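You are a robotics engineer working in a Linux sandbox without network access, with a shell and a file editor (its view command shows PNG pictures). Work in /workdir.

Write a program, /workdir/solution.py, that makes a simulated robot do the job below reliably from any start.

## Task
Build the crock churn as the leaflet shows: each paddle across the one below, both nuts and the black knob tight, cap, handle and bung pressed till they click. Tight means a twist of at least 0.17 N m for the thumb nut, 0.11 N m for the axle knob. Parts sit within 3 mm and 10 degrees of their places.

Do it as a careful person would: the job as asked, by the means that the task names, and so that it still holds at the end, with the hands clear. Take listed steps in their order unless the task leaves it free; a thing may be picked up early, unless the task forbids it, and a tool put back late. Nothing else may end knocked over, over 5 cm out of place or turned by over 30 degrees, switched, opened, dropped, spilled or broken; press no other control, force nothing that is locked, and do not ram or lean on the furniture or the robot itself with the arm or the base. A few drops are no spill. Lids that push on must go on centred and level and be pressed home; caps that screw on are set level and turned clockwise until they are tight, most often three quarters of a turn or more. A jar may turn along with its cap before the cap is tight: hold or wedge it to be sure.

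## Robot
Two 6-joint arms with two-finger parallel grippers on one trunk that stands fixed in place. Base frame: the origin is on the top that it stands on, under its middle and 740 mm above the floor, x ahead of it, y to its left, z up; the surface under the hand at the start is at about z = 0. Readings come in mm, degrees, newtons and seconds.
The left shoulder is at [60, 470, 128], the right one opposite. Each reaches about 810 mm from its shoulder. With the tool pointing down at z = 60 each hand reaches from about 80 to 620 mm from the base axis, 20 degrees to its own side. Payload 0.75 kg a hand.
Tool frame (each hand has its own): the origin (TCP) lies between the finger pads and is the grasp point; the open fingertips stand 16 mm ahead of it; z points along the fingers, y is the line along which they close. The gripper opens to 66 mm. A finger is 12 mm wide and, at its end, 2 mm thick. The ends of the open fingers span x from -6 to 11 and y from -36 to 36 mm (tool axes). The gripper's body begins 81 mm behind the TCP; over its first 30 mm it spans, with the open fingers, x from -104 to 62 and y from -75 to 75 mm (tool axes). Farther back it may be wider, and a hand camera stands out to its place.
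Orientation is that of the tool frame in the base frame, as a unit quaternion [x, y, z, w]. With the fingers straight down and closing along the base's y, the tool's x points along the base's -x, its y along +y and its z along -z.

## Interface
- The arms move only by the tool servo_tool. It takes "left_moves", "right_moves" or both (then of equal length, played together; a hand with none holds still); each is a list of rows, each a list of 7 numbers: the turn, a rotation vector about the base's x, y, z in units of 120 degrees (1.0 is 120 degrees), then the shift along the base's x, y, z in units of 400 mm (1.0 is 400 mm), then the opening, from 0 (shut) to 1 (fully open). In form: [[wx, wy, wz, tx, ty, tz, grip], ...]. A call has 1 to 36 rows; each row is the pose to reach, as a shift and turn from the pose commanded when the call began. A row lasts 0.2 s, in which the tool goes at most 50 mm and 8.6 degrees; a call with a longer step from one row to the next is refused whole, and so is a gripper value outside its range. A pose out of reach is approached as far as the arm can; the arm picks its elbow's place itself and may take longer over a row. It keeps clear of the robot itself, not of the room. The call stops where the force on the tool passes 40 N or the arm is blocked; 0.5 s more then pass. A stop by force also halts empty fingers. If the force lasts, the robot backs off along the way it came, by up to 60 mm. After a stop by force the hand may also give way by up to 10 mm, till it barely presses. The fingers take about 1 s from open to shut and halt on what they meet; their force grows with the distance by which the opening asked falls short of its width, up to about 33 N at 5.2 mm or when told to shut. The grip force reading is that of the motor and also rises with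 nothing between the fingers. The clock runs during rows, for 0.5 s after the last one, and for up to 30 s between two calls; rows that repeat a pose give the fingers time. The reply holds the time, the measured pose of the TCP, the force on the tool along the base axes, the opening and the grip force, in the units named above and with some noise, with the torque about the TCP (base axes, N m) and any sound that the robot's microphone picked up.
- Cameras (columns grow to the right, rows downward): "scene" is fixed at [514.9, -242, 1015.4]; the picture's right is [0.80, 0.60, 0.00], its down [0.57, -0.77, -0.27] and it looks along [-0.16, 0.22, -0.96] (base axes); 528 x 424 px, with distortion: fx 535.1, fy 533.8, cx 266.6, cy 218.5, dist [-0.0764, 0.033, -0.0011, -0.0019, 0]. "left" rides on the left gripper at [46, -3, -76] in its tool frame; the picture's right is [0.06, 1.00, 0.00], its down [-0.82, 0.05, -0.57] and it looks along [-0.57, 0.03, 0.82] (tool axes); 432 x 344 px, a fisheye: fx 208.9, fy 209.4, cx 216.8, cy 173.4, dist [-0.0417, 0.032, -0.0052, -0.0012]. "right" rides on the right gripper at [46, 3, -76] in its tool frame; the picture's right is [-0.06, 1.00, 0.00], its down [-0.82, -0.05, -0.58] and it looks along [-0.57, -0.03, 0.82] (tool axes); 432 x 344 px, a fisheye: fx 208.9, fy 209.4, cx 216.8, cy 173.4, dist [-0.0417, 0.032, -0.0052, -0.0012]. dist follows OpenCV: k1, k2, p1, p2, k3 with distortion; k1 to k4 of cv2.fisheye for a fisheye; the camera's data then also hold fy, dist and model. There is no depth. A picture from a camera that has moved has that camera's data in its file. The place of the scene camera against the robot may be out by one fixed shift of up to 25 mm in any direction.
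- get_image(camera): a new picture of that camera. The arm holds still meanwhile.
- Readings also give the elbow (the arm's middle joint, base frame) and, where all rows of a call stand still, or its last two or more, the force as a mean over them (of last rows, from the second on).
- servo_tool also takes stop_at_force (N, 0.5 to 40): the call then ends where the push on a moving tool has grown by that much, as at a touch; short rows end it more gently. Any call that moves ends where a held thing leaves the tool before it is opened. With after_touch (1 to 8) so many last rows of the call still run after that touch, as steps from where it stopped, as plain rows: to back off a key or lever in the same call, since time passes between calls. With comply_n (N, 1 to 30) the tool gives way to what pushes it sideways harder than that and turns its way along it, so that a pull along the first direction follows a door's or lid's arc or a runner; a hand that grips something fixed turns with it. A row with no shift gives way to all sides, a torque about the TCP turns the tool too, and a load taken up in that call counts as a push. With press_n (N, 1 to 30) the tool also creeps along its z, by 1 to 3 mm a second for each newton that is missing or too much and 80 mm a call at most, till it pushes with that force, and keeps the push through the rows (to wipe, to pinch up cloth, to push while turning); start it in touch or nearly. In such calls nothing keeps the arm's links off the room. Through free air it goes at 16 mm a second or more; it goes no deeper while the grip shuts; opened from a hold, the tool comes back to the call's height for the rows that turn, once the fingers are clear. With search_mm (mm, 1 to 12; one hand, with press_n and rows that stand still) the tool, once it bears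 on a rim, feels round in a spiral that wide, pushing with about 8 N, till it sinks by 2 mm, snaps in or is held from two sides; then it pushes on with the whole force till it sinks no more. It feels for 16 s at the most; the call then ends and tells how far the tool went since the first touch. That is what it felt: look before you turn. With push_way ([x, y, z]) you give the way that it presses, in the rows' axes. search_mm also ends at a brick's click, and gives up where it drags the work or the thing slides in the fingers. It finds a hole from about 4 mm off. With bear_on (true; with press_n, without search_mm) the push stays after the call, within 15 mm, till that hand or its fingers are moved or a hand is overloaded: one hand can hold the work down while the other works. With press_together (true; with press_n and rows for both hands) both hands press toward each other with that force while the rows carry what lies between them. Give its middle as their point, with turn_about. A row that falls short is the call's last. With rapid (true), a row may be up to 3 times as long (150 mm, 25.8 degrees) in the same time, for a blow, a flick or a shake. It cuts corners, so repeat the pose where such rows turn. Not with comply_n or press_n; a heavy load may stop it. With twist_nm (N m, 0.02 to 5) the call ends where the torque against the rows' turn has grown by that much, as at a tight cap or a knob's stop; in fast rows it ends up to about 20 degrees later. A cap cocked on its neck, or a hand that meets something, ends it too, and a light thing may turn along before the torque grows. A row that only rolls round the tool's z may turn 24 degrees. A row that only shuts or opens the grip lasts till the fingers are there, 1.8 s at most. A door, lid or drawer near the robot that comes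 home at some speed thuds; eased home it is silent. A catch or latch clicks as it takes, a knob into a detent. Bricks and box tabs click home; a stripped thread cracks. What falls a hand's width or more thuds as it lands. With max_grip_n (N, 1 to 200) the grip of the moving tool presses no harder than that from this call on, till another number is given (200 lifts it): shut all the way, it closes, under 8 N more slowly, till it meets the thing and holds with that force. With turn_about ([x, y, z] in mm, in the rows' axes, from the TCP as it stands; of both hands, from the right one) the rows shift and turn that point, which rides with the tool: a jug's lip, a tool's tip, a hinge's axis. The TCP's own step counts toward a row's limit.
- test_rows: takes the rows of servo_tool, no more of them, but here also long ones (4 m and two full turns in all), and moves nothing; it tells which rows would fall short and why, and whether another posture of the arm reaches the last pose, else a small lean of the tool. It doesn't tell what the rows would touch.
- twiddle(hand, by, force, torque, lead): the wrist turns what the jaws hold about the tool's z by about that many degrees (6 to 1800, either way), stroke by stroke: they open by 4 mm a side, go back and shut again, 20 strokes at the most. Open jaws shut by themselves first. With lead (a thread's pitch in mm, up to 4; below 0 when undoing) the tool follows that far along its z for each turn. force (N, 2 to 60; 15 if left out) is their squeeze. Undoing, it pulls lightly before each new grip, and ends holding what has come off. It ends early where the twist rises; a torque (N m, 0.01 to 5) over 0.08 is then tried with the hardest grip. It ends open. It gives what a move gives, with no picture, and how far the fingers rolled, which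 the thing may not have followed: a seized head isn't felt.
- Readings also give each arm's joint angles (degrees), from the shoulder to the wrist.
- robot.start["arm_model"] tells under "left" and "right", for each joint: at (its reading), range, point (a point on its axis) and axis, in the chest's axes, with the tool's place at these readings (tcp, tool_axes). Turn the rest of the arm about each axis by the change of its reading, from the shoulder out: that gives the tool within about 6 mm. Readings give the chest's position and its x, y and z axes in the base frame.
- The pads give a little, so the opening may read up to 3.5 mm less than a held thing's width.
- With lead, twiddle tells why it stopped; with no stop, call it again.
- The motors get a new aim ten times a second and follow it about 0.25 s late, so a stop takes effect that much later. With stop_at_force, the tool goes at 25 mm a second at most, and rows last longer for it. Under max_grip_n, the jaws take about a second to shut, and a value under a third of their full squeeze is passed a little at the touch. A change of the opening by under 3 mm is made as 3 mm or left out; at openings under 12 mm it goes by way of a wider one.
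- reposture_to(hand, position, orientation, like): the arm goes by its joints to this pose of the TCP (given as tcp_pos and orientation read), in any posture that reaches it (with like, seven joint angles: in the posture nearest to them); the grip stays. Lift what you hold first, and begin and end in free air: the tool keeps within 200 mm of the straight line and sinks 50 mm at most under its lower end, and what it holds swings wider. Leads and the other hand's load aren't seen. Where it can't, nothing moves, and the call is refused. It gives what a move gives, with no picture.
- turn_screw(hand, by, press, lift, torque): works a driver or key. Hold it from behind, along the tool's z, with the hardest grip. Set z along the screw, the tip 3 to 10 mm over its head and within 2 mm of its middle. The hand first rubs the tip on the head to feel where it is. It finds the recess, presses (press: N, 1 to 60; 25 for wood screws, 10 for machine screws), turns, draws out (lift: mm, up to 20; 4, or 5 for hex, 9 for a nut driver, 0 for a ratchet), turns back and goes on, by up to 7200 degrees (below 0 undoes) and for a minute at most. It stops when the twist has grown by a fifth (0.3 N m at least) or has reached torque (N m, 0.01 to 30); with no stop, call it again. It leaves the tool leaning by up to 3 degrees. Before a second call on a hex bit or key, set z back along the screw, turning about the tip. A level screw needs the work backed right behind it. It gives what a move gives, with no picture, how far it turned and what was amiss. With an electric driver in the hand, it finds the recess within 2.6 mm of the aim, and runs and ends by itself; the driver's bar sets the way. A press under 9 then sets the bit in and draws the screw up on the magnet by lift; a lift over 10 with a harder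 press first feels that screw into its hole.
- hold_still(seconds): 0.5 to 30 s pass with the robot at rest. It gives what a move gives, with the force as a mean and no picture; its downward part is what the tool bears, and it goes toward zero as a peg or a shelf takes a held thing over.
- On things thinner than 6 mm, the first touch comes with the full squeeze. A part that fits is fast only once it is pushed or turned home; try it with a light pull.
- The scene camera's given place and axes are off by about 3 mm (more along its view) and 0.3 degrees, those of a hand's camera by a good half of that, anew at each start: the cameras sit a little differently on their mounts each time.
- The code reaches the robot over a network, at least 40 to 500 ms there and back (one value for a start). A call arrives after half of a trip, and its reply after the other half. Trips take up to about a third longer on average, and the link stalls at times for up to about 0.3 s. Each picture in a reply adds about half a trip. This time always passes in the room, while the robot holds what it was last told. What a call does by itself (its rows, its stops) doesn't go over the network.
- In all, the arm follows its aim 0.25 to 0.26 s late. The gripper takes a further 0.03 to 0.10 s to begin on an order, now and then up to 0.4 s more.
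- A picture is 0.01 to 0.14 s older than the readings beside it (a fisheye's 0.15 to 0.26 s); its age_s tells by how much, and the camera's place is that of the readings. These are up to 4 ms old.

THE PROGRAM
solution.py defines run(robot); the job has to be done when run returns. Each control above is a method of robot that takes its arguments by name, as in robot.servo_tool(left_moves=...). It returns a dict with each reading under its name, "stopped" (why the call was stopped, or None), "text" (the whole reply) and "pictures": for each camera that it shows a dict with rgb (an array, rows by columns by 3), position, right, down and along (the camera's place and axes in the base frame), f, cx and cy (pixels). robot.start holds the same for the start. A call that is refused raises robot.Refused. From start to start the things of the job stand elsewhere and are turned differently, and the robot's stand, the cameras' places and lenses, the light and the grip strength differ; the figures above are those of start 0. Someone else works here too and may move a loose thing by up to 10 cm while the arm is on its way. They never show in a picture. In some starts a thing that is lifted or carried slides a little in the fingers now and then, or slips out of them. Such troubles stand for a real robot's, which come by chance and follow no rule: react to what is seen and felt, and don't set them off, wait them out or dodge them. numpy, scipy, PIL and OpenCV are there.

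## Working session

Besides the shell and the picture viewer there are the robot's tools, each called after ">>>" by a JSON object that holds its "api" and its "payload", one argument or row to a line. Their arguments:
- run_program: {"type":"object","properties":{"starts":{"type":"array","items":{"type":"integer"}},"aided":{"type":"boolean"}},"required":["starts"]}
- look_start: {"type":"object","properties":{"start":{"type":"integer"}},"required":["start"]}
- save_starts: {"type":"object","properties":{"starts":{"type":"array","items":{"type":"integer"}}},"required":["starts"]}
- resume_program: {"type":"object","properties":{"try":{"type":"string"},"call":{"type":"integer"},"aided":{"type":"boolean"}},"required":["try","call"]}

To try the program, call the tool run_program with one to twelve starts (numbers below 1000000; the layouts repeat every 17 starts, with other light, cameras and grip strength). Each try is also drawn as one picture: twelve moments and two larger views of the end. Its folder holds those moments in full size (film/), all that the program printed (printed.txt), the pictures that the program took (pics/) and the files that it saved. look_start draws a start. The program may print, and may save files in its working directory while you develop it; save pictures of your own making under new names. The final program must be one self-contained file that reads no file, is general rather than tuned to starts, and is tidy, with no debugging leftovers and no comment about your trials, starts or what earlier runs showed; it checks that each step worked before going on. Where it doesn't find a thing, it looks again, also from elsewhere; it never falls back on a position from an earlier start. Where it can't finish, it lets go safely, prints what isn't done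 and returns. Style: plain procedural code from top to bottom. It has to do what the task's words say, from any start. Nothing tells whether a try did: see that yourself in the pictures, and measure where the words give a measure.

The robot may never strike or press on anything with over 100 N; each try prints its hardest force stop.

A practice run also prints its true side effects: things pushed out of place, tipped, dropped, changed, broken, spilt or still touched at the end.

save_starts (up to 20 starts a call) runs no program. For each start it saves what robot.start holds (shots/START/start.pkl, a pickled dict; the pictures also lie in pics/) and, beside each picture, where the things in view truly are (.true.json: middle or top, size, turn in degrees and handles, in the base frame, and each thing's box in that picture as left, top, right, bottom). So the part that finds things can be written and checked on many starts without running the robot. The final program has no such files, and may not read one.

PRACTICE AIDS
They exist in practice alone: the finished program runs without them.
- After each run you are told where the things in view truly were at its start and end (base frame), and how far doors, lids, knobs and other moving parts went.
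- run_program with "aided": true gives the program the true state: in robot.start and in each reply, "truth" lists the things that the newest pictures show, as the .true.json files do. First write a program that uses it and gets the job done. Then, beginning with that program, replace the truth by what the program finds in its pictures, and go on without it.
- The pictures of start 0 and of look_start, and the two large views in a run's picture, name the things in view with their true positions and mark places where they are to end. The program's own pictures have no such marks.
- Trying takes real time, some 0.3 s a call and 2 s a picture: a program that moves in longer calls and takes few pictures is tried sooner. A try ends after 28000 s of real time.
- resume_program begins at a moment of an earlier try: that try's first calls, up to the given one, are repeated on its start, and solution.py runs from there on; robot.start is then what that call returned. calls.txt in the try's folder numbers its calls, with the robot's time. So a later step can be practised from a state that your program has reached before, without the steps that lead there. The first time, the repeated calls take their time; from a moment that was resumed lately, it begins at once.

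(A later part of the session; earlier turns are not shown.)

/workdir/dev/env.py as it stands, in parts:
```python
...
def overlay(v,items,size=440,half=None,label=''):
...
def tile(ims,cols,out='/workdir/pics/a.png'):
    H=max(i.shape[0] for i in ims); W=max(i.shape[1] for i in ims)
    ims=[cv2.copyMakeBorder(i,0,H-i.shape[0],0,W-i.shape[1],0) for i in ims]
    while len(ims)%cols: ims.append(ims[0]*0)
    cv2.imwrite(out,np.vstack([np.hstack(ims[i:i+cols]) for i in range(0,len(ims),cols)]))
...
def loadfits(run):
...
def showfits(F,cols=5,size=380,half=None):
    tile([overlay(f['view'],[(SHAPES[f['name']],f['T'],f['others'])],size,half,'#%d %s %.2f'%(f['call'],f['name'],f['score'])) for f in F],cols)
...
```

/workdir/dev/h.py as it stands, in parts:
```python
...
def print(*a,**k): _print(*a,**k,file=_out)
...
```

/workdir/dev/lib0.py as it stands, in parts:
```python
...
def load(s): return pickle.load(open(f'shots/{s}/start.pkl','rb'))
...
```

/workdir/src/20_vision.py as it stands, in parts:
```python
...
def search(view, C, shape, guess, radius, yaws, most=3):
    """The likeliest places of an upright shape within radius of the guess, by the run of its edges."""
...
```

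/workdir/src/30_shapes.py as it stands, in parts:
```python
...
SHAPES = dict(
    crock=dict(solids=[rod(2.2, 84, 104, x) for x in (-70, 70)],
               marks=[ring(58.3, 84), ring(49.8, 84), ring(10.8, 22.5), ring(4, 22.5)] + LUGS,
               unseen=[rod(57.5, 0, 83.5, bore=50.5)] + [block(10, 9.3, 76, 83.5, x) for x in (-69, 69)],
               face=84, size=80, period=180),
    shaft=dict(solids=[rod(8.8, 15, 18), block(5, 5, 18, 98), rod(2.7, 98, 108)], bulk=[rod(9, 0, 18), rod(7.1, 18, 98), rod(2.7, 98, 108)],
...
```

View /workdir/pics/a.png

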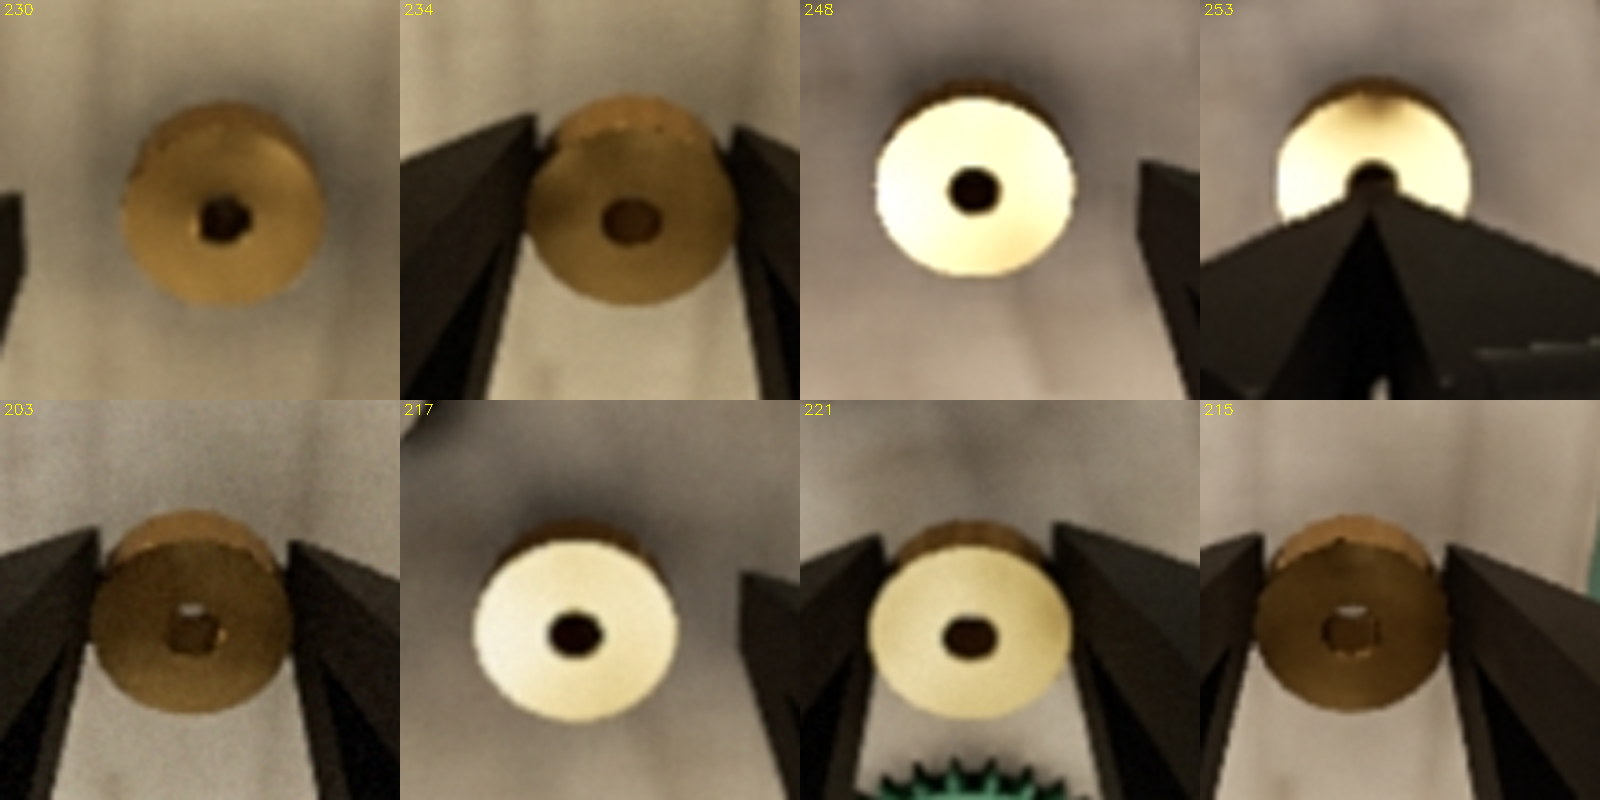

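```bash
cd /workdir; for a in "22 520 556" "23 765 783" "25 715 738"; do set -- $a; ./show 022_start$1 $2 $3 150| grep -v "REFRESH\|see_landmark\|settle" | tail -14; echo; done
```

```text
 541.0 #319 set_jaws 0.0 -> 23.8 
 543.0 #320 roll by 76 roll -79.2 Tz 0.18 gap 22.8 gf 9.6 tool [-76.4 2.4 115.5 | tilt -0.5 -0.1 yaw 174.2] 
 544.4 #321 roll by 76 roll -3.5 Tz 0.15 gap 22.8 gf 9.8 tool [-73.3 3.9 115.5 | tilt -0.1 0.2 yaw 98.7] 
 545.8 #322 roll by 76 roll 72.3 Tz 0.19 gap 22.8 gf 9.9 tool [-67.6 0.4 115.6 | tilt 0.6 -0.7 yaw 23.1] 
 547.4 #323 roll by 76 roll 148.5 Tz 0.16 gap 22.8 gf 9.3 tool [-71.3 0.1 115.4 | tilt -0.0 -0.7 yaw -53.1] 
 548.4 #324 set_jaws 36.5 -> 36.7 
 550.0 #325 roll by -101 roll 48.3 Tz -0.15 gap 36.7 gf 0.1 tool [-70.6 1.9 116.0 | tilt 0.1 -0.2 yaw 47.0] 
 551.8 #326 roll by -101 roll -52.9 Tz -0.16 gap 36.7 gf 0.1 tool [-71.2 1.8 116.1 | tilt 0.0 -0.2 yaw 148.2] 
 553.6 #327 roll by -101 roll -154.5 Tz -0.13 gap 36.7 gf 0.1 tool [-70.6 0.7 116.4 | tilt 0.2 -0.4 yaw -110.3] 
 553.6 #328 see_built nut 0.16 [-70.5 0.4 98.2 | tilt -0.3 -1.1 yaw 0.3]
<run_path>.Trouble: the nut is not on its thread
LAST []
TRUTH nut [-70.   -0.3] yaw 157 tilt 0 z [ 97. 109.]; nut [ 218.3 -132.5] yaw 2 tilt 0 z [ 0. 12.]
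 554.8 #330 set_jaws 36.7 -> 36.7 

 767.0 #461 roll by 76 roll -78.8 Tz 0.12 gap 22.4 gf 9.0 tool [73.7 4.9 117.2 | tilt -0.0 1.0 yaw 61.0] 
 768.4 #462 roll by 76 roll -3.2 Tz 0.14 gap 22.0 gf 9.7 tool [75.8 6.2 117.6 | tilt 0.3 0.8 yaw -14.9] 
 769.9 #463 roll by 76 roll 72.7 Tz 0.19 gap 21.7 gf 9.5 tool [71.3 3.4 116.7 | tilt -0.7 0.8 yaw -90.5] 
 772.1 #464 roll by 76 roll 149.3 Tz -0.00 gap 11.5 gf 12.5 tool [65.5 -1.2 118.6 | tilt -1.8 1.0 yaw -166.5] ['stopped in row 4 (left hand): the held
 773.3 #465 set_jaws 36.5 -> 36.8 
 775.0 #466 roll by -101 roll 48.1 Tz -0.29 gap 37.4 gf 2.5 tool [70.6 -7.5 120.8 | tilt 0.3 -1.1 yaw -65.3] 
 776.7 #467 roll by -101 roll -52.8 Tz -0.12 gap 36.8 gf 0.6 tool [70.0 8.4 121.7 | tilt 0.5 1.0 yaw 34.7] 
 778.3 #468 roll by -101 roll -153.9 Tz -0.17 gap 36.4 gf 0.0 tool [62.9 -10.8 114.7 | tilt -0.5 1.0 yaw 137.9] 
 780.6 #469 go left miss [ 2.2  7.4 14. ] F [-5.2, 14.6, -5.0]  
 781.5 #471 see_built nut 0.15 [70.8 -0.3 100.9 | tilt -0.0 0.2 yaw -0.4]
<run_path>.Trouble: the nut is not on its thread
LAST []
TRUTH nut [-70.3   0.2] yaw 150 tilt 0 z [ 95. 107.]; nut [69.6 -1. ] yaw -177 tilt 0 z [101. 113.]
 782.9 #473 set_jaws 36.8 -> 36.8 

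 726.6 #490 straddle tool [68.9 1.3 120.5 | tilt -0.7 -0.3 yaw 135.5] TRUTH nut [-70.7   0. ] yaw -118 tilt 0 z [ 95. 107.]; nut [70.    crock [319. -
 728.0 #491 set_jaws 0.0 -> 22.4 
 728.7 #492 roll by 11 roll -143.5 Tz 0.22 gap 21.8 gf 17.9 tool [68.0 4.7 118.0 | tilt -1.2 0.3 yaw 125.3] 
 729.6 #493 roll by 3 roll -140.2 Tz 0.28 gap 21.8 gf 17.8 tool [68.4 4.5 118.1 | tilt -1.1 0.2 yaw 122.0] 
 730.5 #494 roll by 3 roll -136.7 Tz 0.13 gap 15.0 gf 3.6 tool [68.1 6.7 118.3 | tilt -1.2 0.4 yaw 118.3] 
 731.7 #495 roll by 11 roll -126.3 Tz 0.01 gap 0.0 gf 14.0 tool [69.1 8.0 118.2 | tilt -1.2 0.4 yaw 107.8] ['stopped in row 1 (left hand): the held th
 732.9 #496 set_jaws 36.5 -> 35.8 
 733.9 #497 roll by -29 roll -155.0 Tz -0.12 gap 35.8 gf 0.0 tool [67.8 5.5 118.5 | tilt -1.5 -0.4 yaw 136.4] 
 736.0 #498 go left miss [-2.3  1.1 12.9] F [5.4, -10.8, 3.5]  
 736.8 #500 see_built nut 0.16 [69.7 1.1 96.0 | tilt -1.6 0.8 yaw 1.1]
<run_path>.Trouble: the nut is not on its thread
LAST []
TRUTH nut [-70.4   0.4] yaw -118 tilt 0 z [ 95. 107.]; nut [70.3  1. ] yaw 7 tilt 0 z [ 95. 107.]
 737.8 #502 set_jaws 35.8 -> 35.8 
```

```bash
cd /workdir; for s in 17 18 19 20 22 23 24 25; do echo "== $s"; awk '/^-----/{j=$3} j=="knob" && /touch/{printf "t%s,%s:%s ",$5,$6,$8} j=="knob" && /see_built knob/{printf "[%s z%s] ",$5,$8} j=="knob" && /Trouble:/{printf "TROUBLE\n"}' runs/022_start$s/trace.txt; echo; done
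```

```text
== 17
t0,3:10.3 t0,0:8.1 [0.54 z123.3] [0.58 z123.1] [0.63 z121.6] [0.69 z121.5] [0.67 z120.8] [0.70 z119.6] [0.62 z118.9] [0.63 z118.2] [0.27 z118.2] TROUBLE

== 18
t0,3:10.0 t0,0:8.3 [0.65 z123.5] [0.69 z122.6] [0.68 z121.7] [0.68 z121.3] [0.70 z120.5] [0.75 z119.6] [0.73 z118.9] [0.75 z118.3] [0.23 z118.3] TROUBLE

== 19
t0,3:9.9 t0,0:8.5 [0.66 z123.0] [0.65 z122.7] [0.64 z121.8] [0.68 z121.4] [0.69 z120.6] [0.71 z119.5] [0.76 z118.5] [0.71 z118.1] [0.23 z118.1] TROUBLE

== 20
t0,3:10.3 t0,0:8.5 [0.64 z123.2] [0.66 z122.8] [0.62 z122.2] [0.66 z121.4] [0.70 z120.5] [0.73 z119.4] [0.73 z118.6] [0.73 z118.2] [0.71 z117.6] [0.63 z117.6] 
== 22
t0,3:8.6 t0,0:8.3 t0,0:8.5 t1.1,0:10.2 t-1.1,0:10.2 t0,1.1:8.0 t0,-1.1:9.9 t0,0:7.9 t2,0:8.0 t-2,0:10.4 TROUBLE
t0,3:9.8 t0,0:9.6 t0,0:10.1 t1.1,0:8.1 [0.64 z123.1] [0.63 z122.7] [0.68 z121.8] [0.69 z121.5] [0.70 z120.5] [0.72 z119.3] [0.72 z118.8] [0.72 z118.3] [0.72 z117.8] [0.60 z118.5] 
== 23
t0,3:9.1 t0,0:8.9 t0,0:9.8 t1.1,0:8.3 t-1.1,0:9.8 t0,1.1:8.6 t0,-1.1:6.8 [0.58 z123.8] [0.62 z122.5] [0.70 z121.9] [0.69 z121.3] [0.71 z120.8] [0.70 z120.1] [0.74 z119.0] [0.71 z118.2] [0.26 z118.2] TROUBLE

== 24
t0,3:10.8 t0,0:8.4 [0.68 z123.4] [0.64 z123.3] [0.71 z122.3] [0.66 z121.5] [0.75 z120.5] [0.71 z119.6] [0.73 z119.3] [0.76 z118.5] [0.22 z118.5] TROUBLE

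== 25
t0,3:8.1 t0,0:10.2 t0,0:8.2 t1.1,0:7.9 t-1.1,0:10.3 t0,1.1:8.4 t0,-1.1:10.2 t0,0:8.4 t2,0:8.2 t-2,0:10.2 TROUBLE
t0,3:8.1 t0,0:9.0 t0,0:8.4 t1.1,0:8.9 t-1.1,0:10.8 t0,1.1:10.4 t0,-1.1:7.6 t0,0:7.8 t2,0:7.8 t-2,0:9.9 TROUBLE
```

```bash
cd /workdir; cat > dev/t.py <<'EOF'
import re,sys,numpy as np
np.set_printoptions(suppress=True,precision=1,linewidth=200)
for run in sys.argv[1:]:
    rows=[]; cur=None; job=''
    for l in open(f'runs/{run}/trace.txt'):
        if l.startswith('-----'): job=l.split()[1]
        m=re.search(r'tool \[(\S+) (\S+) (\S+) \| tilt (\S+) (\S+) yaw (\S+)\]',l)
        if ' straddle ' in l:
            p0=np.array([float(m[1]),float(m[2])]); cr=re.search(r'crock \[\s*(\S+)\s+(\S+)\s*\] (\S+)',l); cur=[job,l.split()[0],'crock %s %s %s'%cr.groups()]; rows.append(cur)
        elif ' roll by 76' in l and cur:
            a=np.radians(float(m[6])); d=np.array([float(m[1]),float(m[2])])-p0; x=np.array([np.cos(a),np.sin(a)]); y=np.array([np.sin(a),-np.cos(a)])
            cur.append('(%.1f %.1f T%s g%s)'%(d@x,d@y,re.search(r'Tz (\S+)',l)[1],re.search(r'gap (\S+)',l)[1]))
    print(run)
    for r in rows: print(*r)
EOF
python dev/t.py 022_start19 022_start24 | cut -c1-170
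```

```text
022_start19
6 456.3 crock 320. -62. 134 (0.6 0.2 T0.18 g24.5) (0.5 0.0 T0.14 g24.1) (-0.0 -0.2 T0.14 g22.7) (-0.3 -0.1 T0.15 g22.7)
6 470.4 crock 320. -62. 134 (0.3 0.1 T0.15 g23.8) (0.0 -0.4 T0.17 g23.8) (-0.4 -0.3 T0.14 g23.8) (-0.4 0.3 T0.16 g23.8)
6 488.9 crock 320. -62. 134 (0.4 -0.4 T0.14 g24.5) (0.1 0.7 T0.14 g24.5) (1.3 0.7 T0.15 g24.5) (1.5 -0.4 T0.17 g24.5)
6 502.9 crock 320. -62. 134 (1.5 0.4 T0.17 g22.7) (1.1 -0.4 T0.19 g22.7) (0.3 -0.6 T0.17 g22.7) (0.2 0.2 T0.12 g22.7)
6 521.3 crock 320. -62. 134 (0.4 0.1 T0.10 g23.8) (0.7 0.2 T0.15 g23.8) (1.1 -0.2 T0.16 g23.8) (1.3 -0.4 T0.12 g23.4)
6 539.6 crock 320. -62. 134 (-0.2 -0.5 T0.13 g24.5) (-0.5 -0.7 T0.13 g24.5) (-1.2 -0.2 T0.13 g24.5) (-0.8 0.7 T0.15 g24.5)
6 553.5 crock 320. -62. 134
6 587.8 crock 320. -63. 134
7 647.9 crock 320. -62. 134 (0.0 0.0 T0.08 g22.7) (1.0 1.0 T0.12 g22.7) (2.1 0.5 T0.11 g22.7) (1.9 -1.0 T0.10 g22.7)
7 662.0 crock 320. -62. 134 (0.5 1.6 T0.10 g24.1) (1.7 0.1 T0.10 g24.1) (0.5 -1.4 T0.08 g24.1) (-1.2 -0.8 T0.10 g24.1)
7 676.7 crock 320. -63. 134 (0.6 -0.2 T0.12 g24.5) (0.5 0.4 T0.12 g24.5) (-0.5 0.4 T0.10 g22.7) (-0.1 -0.1 T0.10 g22.7)
7 695.8 crock 320. -63. 134 (2.1 0.6 T0.07 g23.8) (2.1 -0.7 T0.10 g23.4) (0.5 -1.5 T0.12 g23.4) (-0.5 -0.3 T0.14 g23.4)
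7 710.4 crock 320. -63. 134 (0.6 0.9 T0.13 g24.5) (1.4 0.0 T0.10 g24.5) (0.9 -1.0 T0.10 g24.5) (-0.4 -0.7 T0.10 g24.5)
7 724.9 crock 320. -63. 134 (1.8 1.5 T0.10 g22.7) (2.5 -0.1 T0.10 g22.7) (1.4 -1.5 T0.10 g22.7) (0.0 -0.5 T0.07 g22.7)
7 740.0 crock 320. -63. 134
7 777.8 crock 320. -63. 134
7 809.0 crock 318. -66. 138
11 1153.1 crock 318. -66. 138 (-0.1 0.1 T0.14 g22.7) (0.2 0.4 T0.13 g22.7) (0.6 0.1 T0.12 g22.7) (0.3 -0.4 T0.11 g22.7)
11 1170.9 crock 318. -66. 138 (0.4 0.3 T0.17 g23.8) (0.5 -0.2 T0.15 g23.4) (-0.0 -0.4 T0.10 g23.4) (-0.2 -0.2 T0.16 g23.4)
11 1185.2 crock 318. -66. 138 (0.4 0.4 T0.14 g24.5) (1.1 0.6 T0.13 g24.5) (1.4 0.1 T0.14 g24.5) (1.1 -0.6 T0.13 g24.5)
11 1199.1 crock 318. -65. 137 (0.2 0.2 T0.17 g24.1) (-0.2 0.4 T0.15 g24.1) (-1.8 -0.2 T0.15 g22.7) (-1.8 0.0 T0.15 g22.7)
11 1213.6 crock 318. -65. 137 (0.9 0.8 T0.15 g23.8) (1.9 0.1 T0.13 g23.8) (2.0 -0.9 T0.11 g23.8) (0.6 -0.9 T0.10 g23.8)
11 1231.6 crock 318. -65. 137 (-0.0 0.8 T0.16 g24.5) (1.1 1.2 T0.16 g24.5) (1.5 -0.2 T0.10 g24.5) (0.2 -1.3 T0.10 g24.5)
11 1245.5 crock 318. -65. 137 (0.6 1.4 T0.16 g23.8) (2.2 1.2 T0.11 g23.8) (2.7 -0.6 T0.15 g23.8) (0.6 -1.4 T0.11 g23.8)
11 1259.4 crock 318. -65. 137 (5.4 1.4 T0.15 g23.0) (6.0 8.6 T-0.01 g12.2)
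022_start24
6 483.9 crock 320. -62. 136 (2.1 0.6 T0.17 g23.6) (0.5 -1.3 T0.14 g23.6) (0.6 1.5 T0.13 g23.6) (1.2 0.8 T0.14 g23.4)
6 504.5 crock 321. -63. 136 (0.3 -0.8 T0.09 g24.3) (-0.1 0.1 T0.16 g24.3) (0.4 0.7 T0.13 g24.3) (1.3 0.3 T0.11 g24.3)
6 519.8 crock 321. -63. 136 (0.2 0.2 T0.15 g22.6) (0.1 -0.1 T0.17 g22.6) (-0.1 -0.2 T0.18 g22.6) (-0.5 -0.2 T0.13 g22.6)
6 535.9 crock 321. -63. 136 (0.9 1.0 T0.15 g23.6) (1.7 -0.2 T0.16 g23.6) (1.1 -0.9 T0.13 g23.6) (-0.5 -1.0 T0.18 g23.6)
6 556.7 crock 321. -63. 136 (0.0 0.0 T0.12 g24.3) (0.1 -0.1 T0.08 g24.3) (0.1 -0.3 T0.14 g24.3) (-0.3 -0.1 T0.11 g24.3)
6 572.2 crock 321. -64. 135 (0.6 0.1 T0.15 g22.6) (0.5 0.3 T0.11 g22.6) (0.6 0.7 T0.14 g22.6) (0.8 -0.0 T0.14 g22.6)
6 588.3 crock 321. -64. 135
6 630.9 crock 321. -64. 135
7 697.1 crock 322. -63. 135 (1.7 1.7 T0.18 g22.6) (3.1 0.5 T0.11 g22.6) (2.4 -1.3 T0.15 g22.6) (0.3 -1.2 T0.14 g22.6)
7 717.4 crock 322. -63. 136 (-0.1 -0.4 T0.11 g23.9) (-1.1 -0.7 T0.13 g23.9) (-1.4 0.0 T0.19 g23.8) (-0.5 0.8 T0.11 g23.8)
7 733.4 crock 322. -63. 135 (-0.2 0.4 T0.14 g24.3) (0.1 0.3 T0.15 g24.3) (0.2 -0.2 T0.14 g24.3) (-0.3 -0.4 T0.14 g24.3)
7 749.6 crock 322. -63. 135 (1.0 -0.3 T0.16 g22.6) (0.8 0.2 T0.16 g22.6) (1.3 0.7 T0.15 g22.6) (1.7 -0.0 T0.16 g22.6)
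7 770.7 crock 322. -63. 135 (0.8 0.5 T0.18 g23.6) (1.6 -0.1 T0.13 g23.6) (1.6 -0.8 T0.16 g23.4) (0.7 -0.8 T0.14 g23.4)
7 787.1 crock 322. -63. 135 (0.5 0.8 T0.13 g24.3) (1.1 0.2 T0.14 g24.3) (0.7 -0.6 T0.13 g24.3) (-0.2 -0.4 T0.15 g24.3)
7 803.1 crock 322. -63. 135
7 847.6 crock 321. -64. 135
11 1179.8 crock 321. -64. 135 (-0.3 -0.5 T0.10 g22.6) (-0.4 0.5 T0.14 g22.6) (0.8 0.4 T0.14 g22.6) (0.9 -0.4 T0.13 g22.6)
11 1200.5 crock 321. -64. 135 (1.2 0.8 T0.14 g23.6) (1.9 -0.2 T0.16 g23.6) (1.1 -0.7 T0.08 g23.4) (0.3 -0.5 T0.16 g23.4)
11 1216.0 crock 321. -64. 135 (1.0 1.6 T0.12 g24.3) (2.3 0.1 T0.15 g24.3) (1.5 -1.5 T0.13 g24.3) (-0.4 -0.9 T0.13 g24.3)
11 1237.5 crock 322. -63. 135 (2.1 1.6 T0.18 g22.6) (3.7 1.9 T0.16 g22.6) (5.4 -0.1 T0.11 g22.6) (2.4 -2.7 T0.12 g22.6)
11 1258.0 crock 320. -63. 136 (-0.3 -0.2 T0.09 g23.8) (-0.0 0.4 T0.13 g23.6) (0.7 0.2 T0.14 g23.6) (0.4 -0.1 T0.13 g23.6)
11 1273.5 crock 320. -63. 136 (0.3 0.9 T0.13 g24.3) (1.8 1.0 T0.13 g24.3) (2.5 -0.2 T0.15 g24.3) (1.1 -1.2 T0.12 g24.3)
11 1289.6 crock 320. -63. 136 (-0.2 0.4 T0.16 g23.9) (0.6 0.7 T0.15 g23.9) (1.4 0.2 T0.15 g23.9) (1.0 -0.7 T0.10 g23.8)
11 1306.1 crock 320. -63. 136 (5.3 0.8 T0.22 g23.0) (4.3 13.1 T0.27 g11.0)
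```

```bash
cd /workdir; cat > dev/drift.py <<'EOF'
import pickle,sys,glob,re,numpy as np
for d in sorted(glob.glob('/workdir/runs/%s_start*'%sys.argv[1])):
    L=pickle.load(open(d+'/log.pkl','rb')); tr={}; job=''
    for l in open(d+'/trace.txt'):
        if l.startswith('-----'): job=l.split()[1]
        m=re.match(r'\s*([\d.]+) #(\d+) (\w+)',l)
        if m: tr.setdefault(int(m[2]),(job,m[1],m[3]))
    last=None; out=[]
    for i,(n,k,o) in enumerate(L):
        c=[t for t in o.get('truth') or [] if t['name'] in('churn crock',)] if n=='get_image' else []
        if not c: continue
        p=np.array([*c[0]['centre'][:2],c[0]['yaw']])
        if last is not None and np.abs(p-last[1]).max()>2.5:
            w=[tr[j] for j in range(last[0]+1,i+1) if j in tr]
            out.append('j%s@%s-%s %s %s'%(w[0][0],w[0][1],w[-1][1],(p-last[1]).astype(int).tolist(),'/'.join(sorted(set(x[2] for x in w)&{'roll','bear_down','dip','go','travel'}))))
        last=(i,p)
    print(d.split('/')[-1],'; '.join(out))
EOF
python dev/drift.py 022
```

```text
022_start17 j11@1423.1-1440.4 [-14, -9, 15] dip/go/roll
022_start18 j11@1187.0-1201.4 [-25, 6, -30] go/roll
022_start19 j7@775.6-800.6 [-2, -3, 4] dip/go/roll; j11@1261.9-1272.7 [-5, 5, -9] go/roll
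022_start20 j7@808.8-828.0 [0, 0, -3] go/roll; j7@829.5-851.5 [-1, 1, -3] dip/go/roll
022_start22 j6@541.0-553.6 [2, -3, -2] roll
022_start23 j7@757.5-781.5 [-27, -17, -3] dip/go/roll; j11@1523.6-1531.5 [-13, 4, 12] go/roll
022_start24 j11@1308.5-1317.0 [-11, 7, -13] roll; j11@1319.2-1331.0 [3, 0, -2] go/travel
022_start25 j7@719.9-736.8 [-4, 3, -6] dip/go/roll
```

```bash
cd /workdir; for s in 17 18 19 20 22 23 24 25; do echo "== $s"; awk '/^-----/{j=$3; if(j~/pinion|cap|wheel|handle|bung/) printf "\n %s: ",j} j~/pinion|cap|wheel|handle|bung/ && /touch/{printf "%s ",$8} j~/pinion|cap|wheel|handle|bung/ && /snap|click/ && !/Trouble/{printf "SNAP(%s %s) ",$3,$4} j~/pinion|cap|wheel|handle|bung/ && /Trouble:/{printf "TROUBLE"}' runs/022_start$s/trace.txt | tr '\n' ';'; echo; done; grep -h "see_turn" runs/022_start*/trace.txt | cut -c1-140
```

```text
== 17
; pinion: 6.2 ; cap: 4.6 SNAP(bear_down 16) ; wheel: 14.8 ; handle: 5.1 TROUBLE; bung: 10.5 TROUBLE
== 18
; pinion: 7.0 ; cap: 4.3 SNAP(bear_down 10) ; wheel: 13.1 ; handle: 4.3 TROUBLE; bung: 9.7 TROUBLE
== 19
; pinion: 4.3 ; cap: 2.8 SNAP(bear_down 13) ; wheel: 12.0 ; handle: 13.8 13.5 14.2 13.6 13.2 13.5 13.4 13.4 13.4 TROUBLE; handle: 14.0 14.3 14.8 14.3 14.6 14.1 14.5 14.9 14.5 TROUBLE; bung: 8.0 SNAP(bear_down 13) 
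== 20
; pinion: 10.0 9.9 12.0 9.5 5.5 ; cap: 4.5 SNAP(bear_down 16) ; wheel: 16.0 ; handle: 4.5 SNAP(dip h) ; bung: 8.6 TROUBLE
== 22
; pinion: TROUBLE; pinion: TROUBLE; cap: 5.5 SNAP(bear_down 16) ; wheel: 11.3 ; handle: 5.8 SNAP(bear_down 10) ; bung: 7.6 SNAP(bear_down 13) 
== 23
; pinion: 11.5 11.8 11.5 11.4 11.3 11.6 11.2 10.8 11.4 TROUBLE; pinion: 12.0 12.5 12.5 12.6 12.6 12.2 13.0 13.0 13.8 TROUBLE; cap: 2.1 TROUBLE; wheel: 14.4 ; handle: 13.9 13.7 14.2 14.0 13.7 13.3 12.9 12.9 13.4 TROUBLE; handle: 14.1 14.1 14.5 14.8 14.7 14.9 15.0 13.9 14.1 TROUBLE; bung: 21.2 8.1 TROUBLE
== 24
; pinion: TROUBLE; pinion: TROUBLE; cap: 4.7 SNAP(bear_down 13) ; wheel: 14.6 ; handle: 4.0 TROUBLE; bung: 10.5 SNAP(bear_down 22) 
== 25
; pinion: 4.5 ; cap: 3.2 SNAP(bear_down 13) ; wheel: 12.9 ; handle: 14.8 14.8 15.4 15.2 15.3 14.9 15.2 15.5 15.2 TROUBLE; handle: 14.3 15.4 15.2 15.2 15.0 15.1 15.6 15.6 15.6 TROUBLE; bung: 7.6 SNAP(bear_down 16) 
 453.5 #221 see_turn shaft 0.60 [-0.3 0.1 7.4 | tilt -0.1 -0.0 yaw 17.6] TRUTH shaft [-0.  0.] yaw 16 tilt 0 z [  8. 116.]
 385.6 #221 see_turn shaft 0.54 [-0.2 0.1 7.4 | tilt -0.1 0.0 yaw 6.4] TRUTH shaft [0. 0.] yaw 4 tilt 0 z [  8. 116.]
 369.1 #204 see_turn shaft 0.46 [-0.0 0.7 8.9 | tilt -0.0 0.2 yaw 1.4] TRUTH shaft [0. 0.] yaw 4 tilt 0 z [  8. 116.]
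 340.4 #202 see_turn shaft 0.59 [0.4 -0.3 8.0 | tilt 0.1 -0.1 yaw 82.5] TRUTH shaft [0. 0.] yaw 6 tilt 0 z [  8. 116.]
 329.8 #190 see_turn shaft 0.50 [0.3 0.2 7.2 | tilt 0.1 0.1 yaw 7.4] TRUTH shaft [0. 0.] yaw 4 tilt 0 z [  8. 116.]
 388.2 #212 see_turn shaft 0.50 [0.2 -0.2 8.2 | tilt 0.1 -0.1 yaw 26.6] TRUTH shaft [0. 0.] yaw 6 tilt 0 z [  8. 116.]
 387.4 #192 see_turn shaft 0.58 [-0.2 -0.0 7.2 | tilt -0.1 -0.0 yaw 79.6] TRUTH shaft [0.7 0.7] yaw -2 tilt 0 z [  8. 116.]
 327.6 #195 see_turn shaft 0.54 [0.1 0.2 9.6 | tilt 0.0 0.1 yaw 2.8] TRUTH shaft [0. 0.] yaw -1 tilt 0 z [  8. 116.]
```

```bash
cd /workdir; ./show 022_start17 1500 1560 160| grep -v "REFRESH\|see_landmark\|settle" | tail -42
```

```text
1501.5 #814 travel left miss [-2.2 -1.5  0.4]
1501.5 #815 see_held handle 0.59 [ 0.99 -0.3  42.62] rot [ -0.3  -0.4 104.7] gap 15.4
1501.5 #815 see_built wheel 0.24 [0.1 45.4 94.6 | tilt 0.5 0.3 yaw -0.0]
1506.5 #817 dip h 21.5 at 21.4 err 1.92 -0.06 -> [0.3 71.3 136.4 | tilt 1.6 2.4 yaw -15.2] Fz -1 
1506.5 #818 see_held handle 0.55 [ 1.04 -0.35 42.58] rot [ -0.3  -0.5 104.6] gap 15.4
1506.5 #818 see_built wheel 0.24 [0.1 45.4 94.6 | tilt 0.5 0.3 yaw -0.0]
1510.8 #819 dip h -7.0 at -7.4 err 0.03 -0.03 -> [0.3 69.4 107.6 | tilt 0.2 -0.7 yaw -14.9] Fz -3 
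1510.8 #819 touch handle 0 0 -> 5.1 (entry 12.5)
1513.1 #820 dip h -2.0 at 0.6 err -1.20 -0.78 -> [-0.6 67.9 103.1 | tilt 0.3 -1.1 yaw -14.9] Fz 4 
1515.2 #821 bear_down 4 [-0.7 67.9 103.1 | tilt 0.3 -1.1 yaw -14.9] F [-2.4, 3.5, 3.5] gap 15.4 
1517.3 #822 bear_down 7 [-0.8 67.7 102.9 | tilt 0.3 -1.1 yaw -14.9] F [-2.0, 4.4, 6.5] gap 15.4 
1519.3 #823 bear_down 10 [-1.0 67.7 101.6 | tilt 0.3 -1.1 yaw -14.9] F [0.5, -0.7, 14.3] gap 15.0 
1521.4 #824 bear_down 0 [-0.7 67.8 101.9 | tilt 0.2 -1.1 yaw -14.9] F [-1.0, 3.0, -1.1] gap 15.0 
1522.7 #825 set_jaws 26.0 -> 26.0 
1525.2 #826 go left miss [-0.2 -1.8  0.9] F [4.3, -7.6, 2.5]  
1526.6 #827 set_jaws 0.0 -> 0.0 
1531.2 #830 dip h 10.0 at 10.3 err 0.96 0.53 -> tool [1.5 67.7 178.9 | tilt -0.1 -0.9 yaw 89.7] Fz 0 
1533.9 #831 dip h -4.0 at -5.3 err -1.00 -0.09 -> tool [0.3 64.3 163.2 | tilt 0.4 0.4 yaw 89.7] Fz 2 
1536.0 #832 bear_down 4 tool [0.7 65.8 161.4 | tilt 0.4 0.9 yaw 89.7] F [1.3, -2.7, 2.6] gap 0.0 
1538.1 #833 bear_down 7 tool [1.5 67.7 155.4 | tilt 0.7 1.8 yaw 89.6] F [1.3, -1.3, 3.9] gap 0.0 
1540.2 #834 bear_down 10 tool [2.9 71.5 144.8 | tilt 1.3 3.5 yaw 89.6] F [0.7, 0.2, 3.6] gap 0.0 
1542.2 #835 bear_down 13 tool [4.7 76.0 130.0 | tilt 2.0 5.8 yaw 89.8] F [0.7, -1.8, 3.9] gap 0.0 
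1544.3 #836 bear_down 16 tool [6.7 82.3 110.3 | tilt 3.1 8.9 yaw 89.9] F [0.1, 0.8, 2.2] gap 0.0 
1546.4 #837 bear_down 19 tool [9.7 89.0 89.6 | tilt 4.2 12.1 yaw 90.2] F [-0.2, 0.9, 5.4] gap 0.0 
1548.5 #838 bear_down 22 tool [13.6 94.8 79.7 | tilt 4.9 14.2 yaw 90.6] F [-1.5, 6.6, 19.7] gap 0.0 
1550.5 #839 bear_down 25 tool [15.5 99.0 75.6 | tilt 5.2 15.3 yaw 90.8] F [-2.8, 7.0, 28.8] gap 0.0 
1552.6 #840 bear_down 28 tool [15.4 99.5 75.1 | tilt 5.3 15.4 yaw 90.7] F [-0.3, 4.2, 37.7] gap 0.0 
1554.7 #841 bear_down 0 tool [16.7 102.8 72.8 | tilt 5.6 16.1 yaw 90.9] F [-1.3, 5.1, 1.7] gap 0.0 
1558.9 #842 go left miss [ 1.6 -0.2  0.2] F [2.2, -1.7, 0.4]  
<run_path>.Trouble: the handle does not click
LAST []
TRUTH handle [ 90.5 105.7] yaw -27 tilt 145 z [-13.  42.]
```

```bash
cd /workdir; for s in 17 18 19 20 22 23 24 25; do echo "$s: $(awk '/^-----/{if(n) printf "j%s %d-%d; ",j,lo*100,hi*100; j=$2; n=0; lo=1; hi=0} /see_landmark/{n++; if($4<lo)lo=$4; if($4>hi)hi=$4} END{printf "j%s %d-%d; ",j,lo*100,hi*100}' runs/022_start$s/trace.txt)"; done
cat > dev/rel.py <<'EOF'
import pickle,sys,glob,re,numpy as np
name=sys.argv[2]
for d in sorted(glob.glob('/workdir/runs/%s_start*'%sys.argv[1])):
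    L=pickle.load(open(d+'/log.pkl','rb')); out=[]; last=None; t=0
    for i,(n,k,o) in enumerate(L):
        t=o.get('time_s',t)
        if n!='get_image': continue
        c=[x for x in o.get('truth') or [] if x['name'] in('churn crock','gear plate') and x['centre'][2]>55]; w=[x for x in o.get('truth') or [] if name in x['name'] and x['centre'][2]>60]
        if not c or not w: continue
        p=(round((w[0]['yaw']-c[0]['yaw']+180)%360-180),w[0]['foot_top_z'][0]-10)
        if last is None or abs(p[0]-last[0])>2 or p[1]!=last[1]: out.append('%d:%d/%d'%(t,*p)); last=p
    print(d.split('/')[-1],' '.join(out[-12:]))
EOF
python dev/rel.py 022 wheel;  python dev/rel.py 022 shaft
```

```text
17: j 0-79; j0 67-78; j1 69-78; j2 75-77; j3 70-76; j3 72-76; j4 79-81; j5 0-82; j6 66-80; j6 31-78; j7 63-83; j7 70-87; j8 81-81; j9 73-79; j10 62-74; j11 19-76; j12 12-30; j13 12-34; 
18: j 0-78; j0 65-75; j1 77-81; j2 72-77; j3 70-74; j4 73-80; j5 0-84; j6 37-79; j7 66-86; j8 71-76; j9 71-78; j10 57-74; j11 14-83; j12 14-25; j13 11-28; 
19: j 0-75; j0 66-78; j1 74-79; j2 70-79; j3 69-75; j4 76-80; j5 0-74; j6 63-83; j7 74-85; j8 68-75; j9 66-77; j10 59-73; j11 31-81; j12 63-70; j12 67-71; j13 78-83; 
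20: j 0-76; j0 64-76; j1 76-78; j2 73-79; j3 72-76; j4 76-81; j5 0-84; j6 48-82; j6 66-73; j7 28-86; j8 63-76; j9 70-80; j10 59-73; j11 66-83; j12 73-77; j13 51-65; 
22: j 0-78; j0 66-75; j1 73-78; j2 71-78; j3 70-77; j4 77-82; j5 0-73; j6 37-78; j7 72-84; j9 75-80; j10 54-75; j11 56-70; j11 35-81; j12 68-76; j13 59-78; 
23: j 0-77; j0 72-74; j1 68-81; j2 70-80; j3 70-77; j4 75-78; j5 0-77; j6 50-81; j6 72-89; j7 11-87; j8 10-39; j8 13-40; j9 10-35; j10 60-69; j11 14-84; j12 67-76; j12 64-68; j13 69-78; 
24: j 0-76; j0 70-80; j1 75-81; j2 74-76; j3 74-80; j4 76-82; j5 0-80; j6 71-88; j7 73-81; j9 79-81; j10 55-74; j11 23-83; j12 22-37; j13 24-40; 
25: j 0-74; j0 65-75; j1 77-79; j2 73-77; j3 68-74; j4 72-74; j5 0-79; j6 69-83; j7 24-84; j8 59-76; j9 70-78; j10 56-74; j11 40-70; j11 63-70; j12 56-73; j12 69-74; j13 63-81; 
022_start17 1198:0/152 1203:0/132 1219:0/95
022_start18 990:-4/155 994:0/131 1007:0/95
022_start19 1054:-14/155 1058:-14/127 1071:-15/95 1392:-18/95
022_start20 1113:-6/156 1116:0/128 1131:-1/95
022_start22 904:0/154 908:0/127 920:-8/95
022_start23 1263:-8/159 1268:-13/127 1280:-13/95
022_start24 1067:0/154 1071:1/126 1085:-1/95 1317:-1/93 1331:-2/95
022_start25 968:-10/154 972:-10/128 984:-10/95
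022_start17 69:0/32 74:0/33 86:0/8 139:3/8 181:3/7 220:3/8 227:6/8 240:12/8 277:16/8 899:19/8 1152:12/8 1440:-1/8
022_start18 10:0/0 41:-7/28 45:-1/112 50:0/30 60:0/8 138:4/8 529:7/8 911:0/8 1213:-78/107
022_start19 11:0/0 44:-1/27 47:-1/113 53:-1/28 63:1/8 103:4/7 165:6/8 888:3/8 1272:0/8 1285:-89/108
022_start20 11:0/0 41:1/34 44:0/112 50:0/30 58:1/8 162:4/8 419:7/8 936:4/8 1055:0/8 1131:-6/8 1502:-36/107
022_start22 10:0/0 41:-2/27 45:1/112 50:2/30 59:2/8 468:7/8 1191:4/8
022_start23 11:0/0 44:0/32 48:1/109 54:2/26 63:2/8 203:5/8
022_start24 56:1/108 62:0/33 74:1/8 194:1/7 272:-3/8 1317:-5/11 1331:-5/8 1376:-38/108 1464:-5/8 1469:-38/108 1476:-5/8 1480:-38/108
022_start25 11:0/0 41:0/28 45:-4/111 50:-4/30 59:-2/8 1136:-71/108 1163:-75/107 1177:-75/108
```

```bash
cd /workdir; cat > dev/t.py <<'EOF'
exec(open('/workdir/dev/env.py').read())
L,F=loadfits('022_start19')
last={}
for f in F:
    if f['name']=='wheel': last[f['call']]=f
fs=list(last.values()); print([f['call'] for f in fs])
showfits(fs[:12],4,400)
EOF
python dev/t.py
```

```text
[627, 630, 634, 636, 645, 648, 653, 655, 658, 665, 833, 836, 839, 844, 849, 852, 855, 858, 861, 864, 867, 890, 893, 896, 899, 902, 905, 908, 911, 916, 919, 922]
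```

View /workdir/pics/a.png

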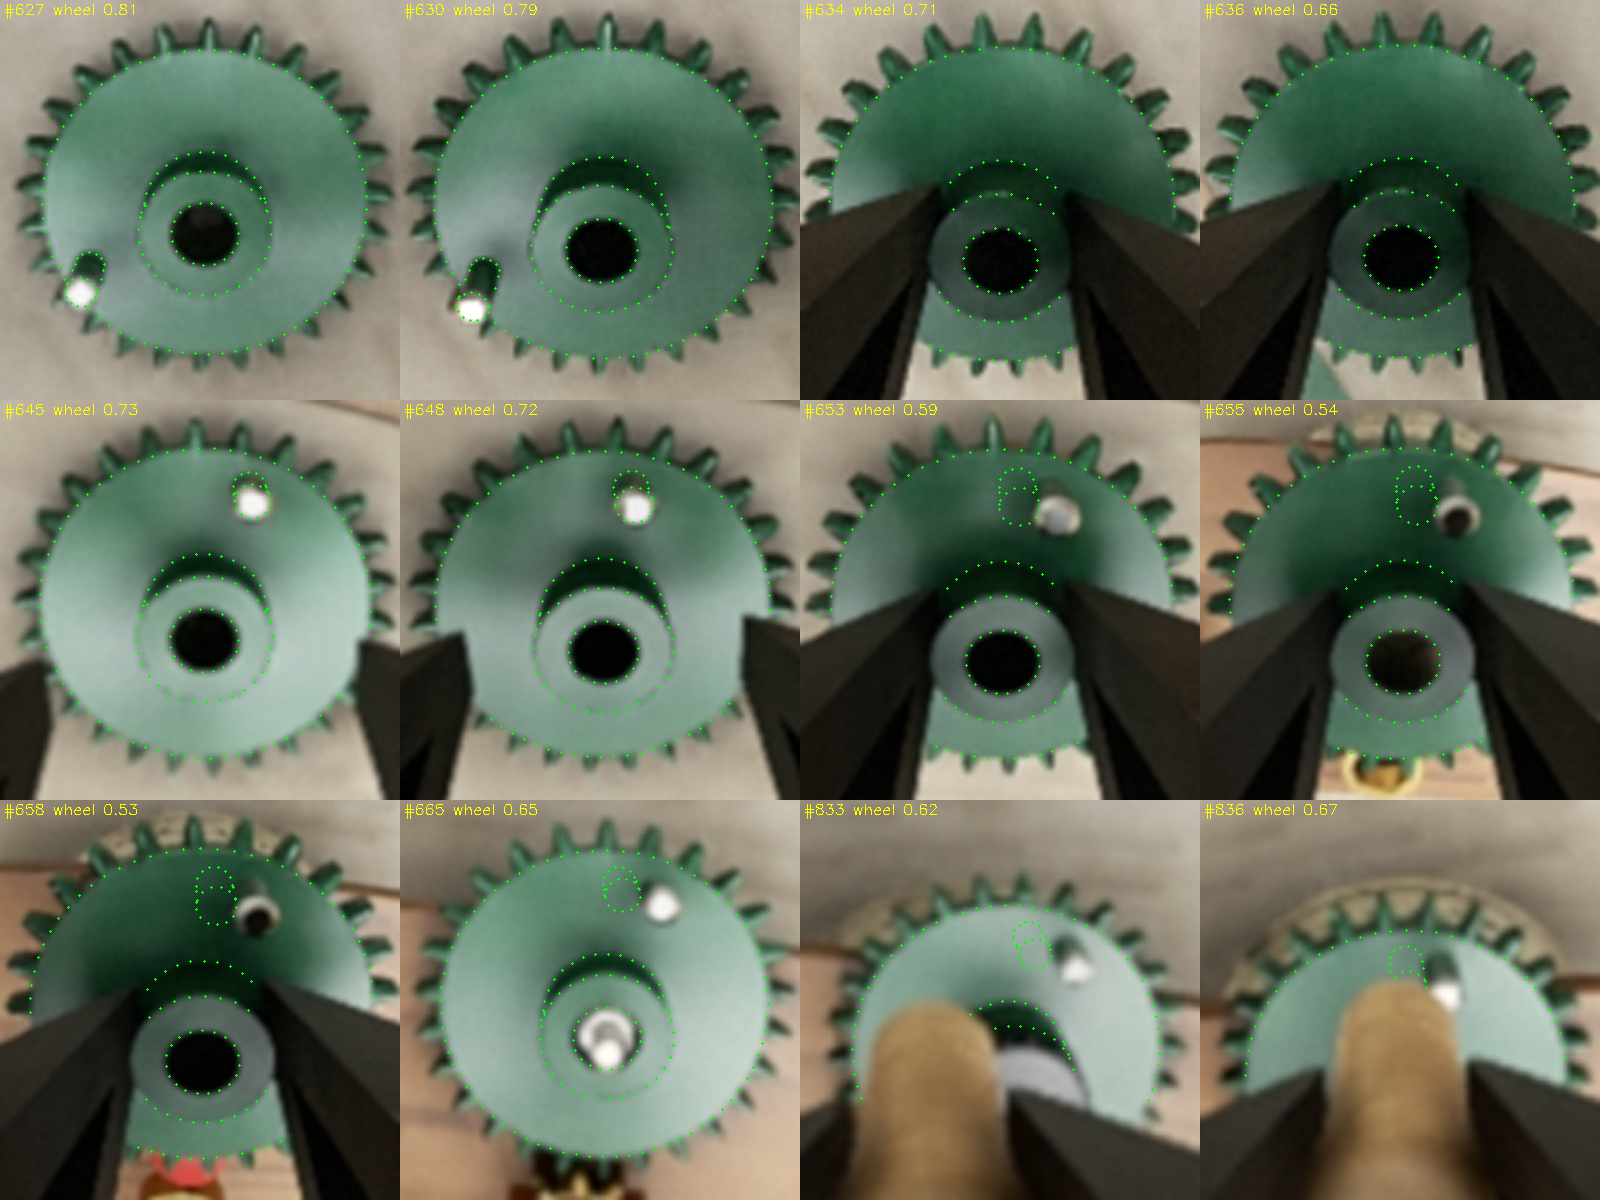

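```bash
cd /workdir; cat > dev/t.py <<'EOF'
exec(open('/workdir/dev/env.py').read())
ims=[]
for run,c0 in (('022_start20',202),('022_start23',212),('022_start24',192),('022_start19',204)):
    L,F=loadfits(run)
    fs=[f for f in F if f['name']=='shaft' and f['call']==c0]
    f=max(fs,key=lambda f:f['score']); ims.append(overlay(f['view'],[(SHAPES['shaft'],f['T'],f['others'])],400,24,'%s #%d %.2f'%(run,c0,f['score'])))
    print([round(f['score'],2) for f in fs])
    fs=[f for f in F if f['name']=='shaft' and f['call']>c0][:2]+[[f for f in F if f['name']=='shaft' and f['call']<c0][-1]]
    for f in fs: ims.append(overlay(f['view'],[(SHAPES['shaft'],f['T'],f['others'])],400,30,'#%d %.2f'%(f['call'],f['score'])))
tile(ims,4)
EOF
python dev/t.py
```

```text
[0.59, 0.53, 0.49, 0.56, 0.58, 0.59]
[0.47, 0.5, 0.44, 0.39, 0.45, 0.48]
[0.55, 0.55, 0.54, 0.56, 0.58, 0.58]
[0.46, 0.38, 0.42, 0.46, 0.34, 0.46]
```

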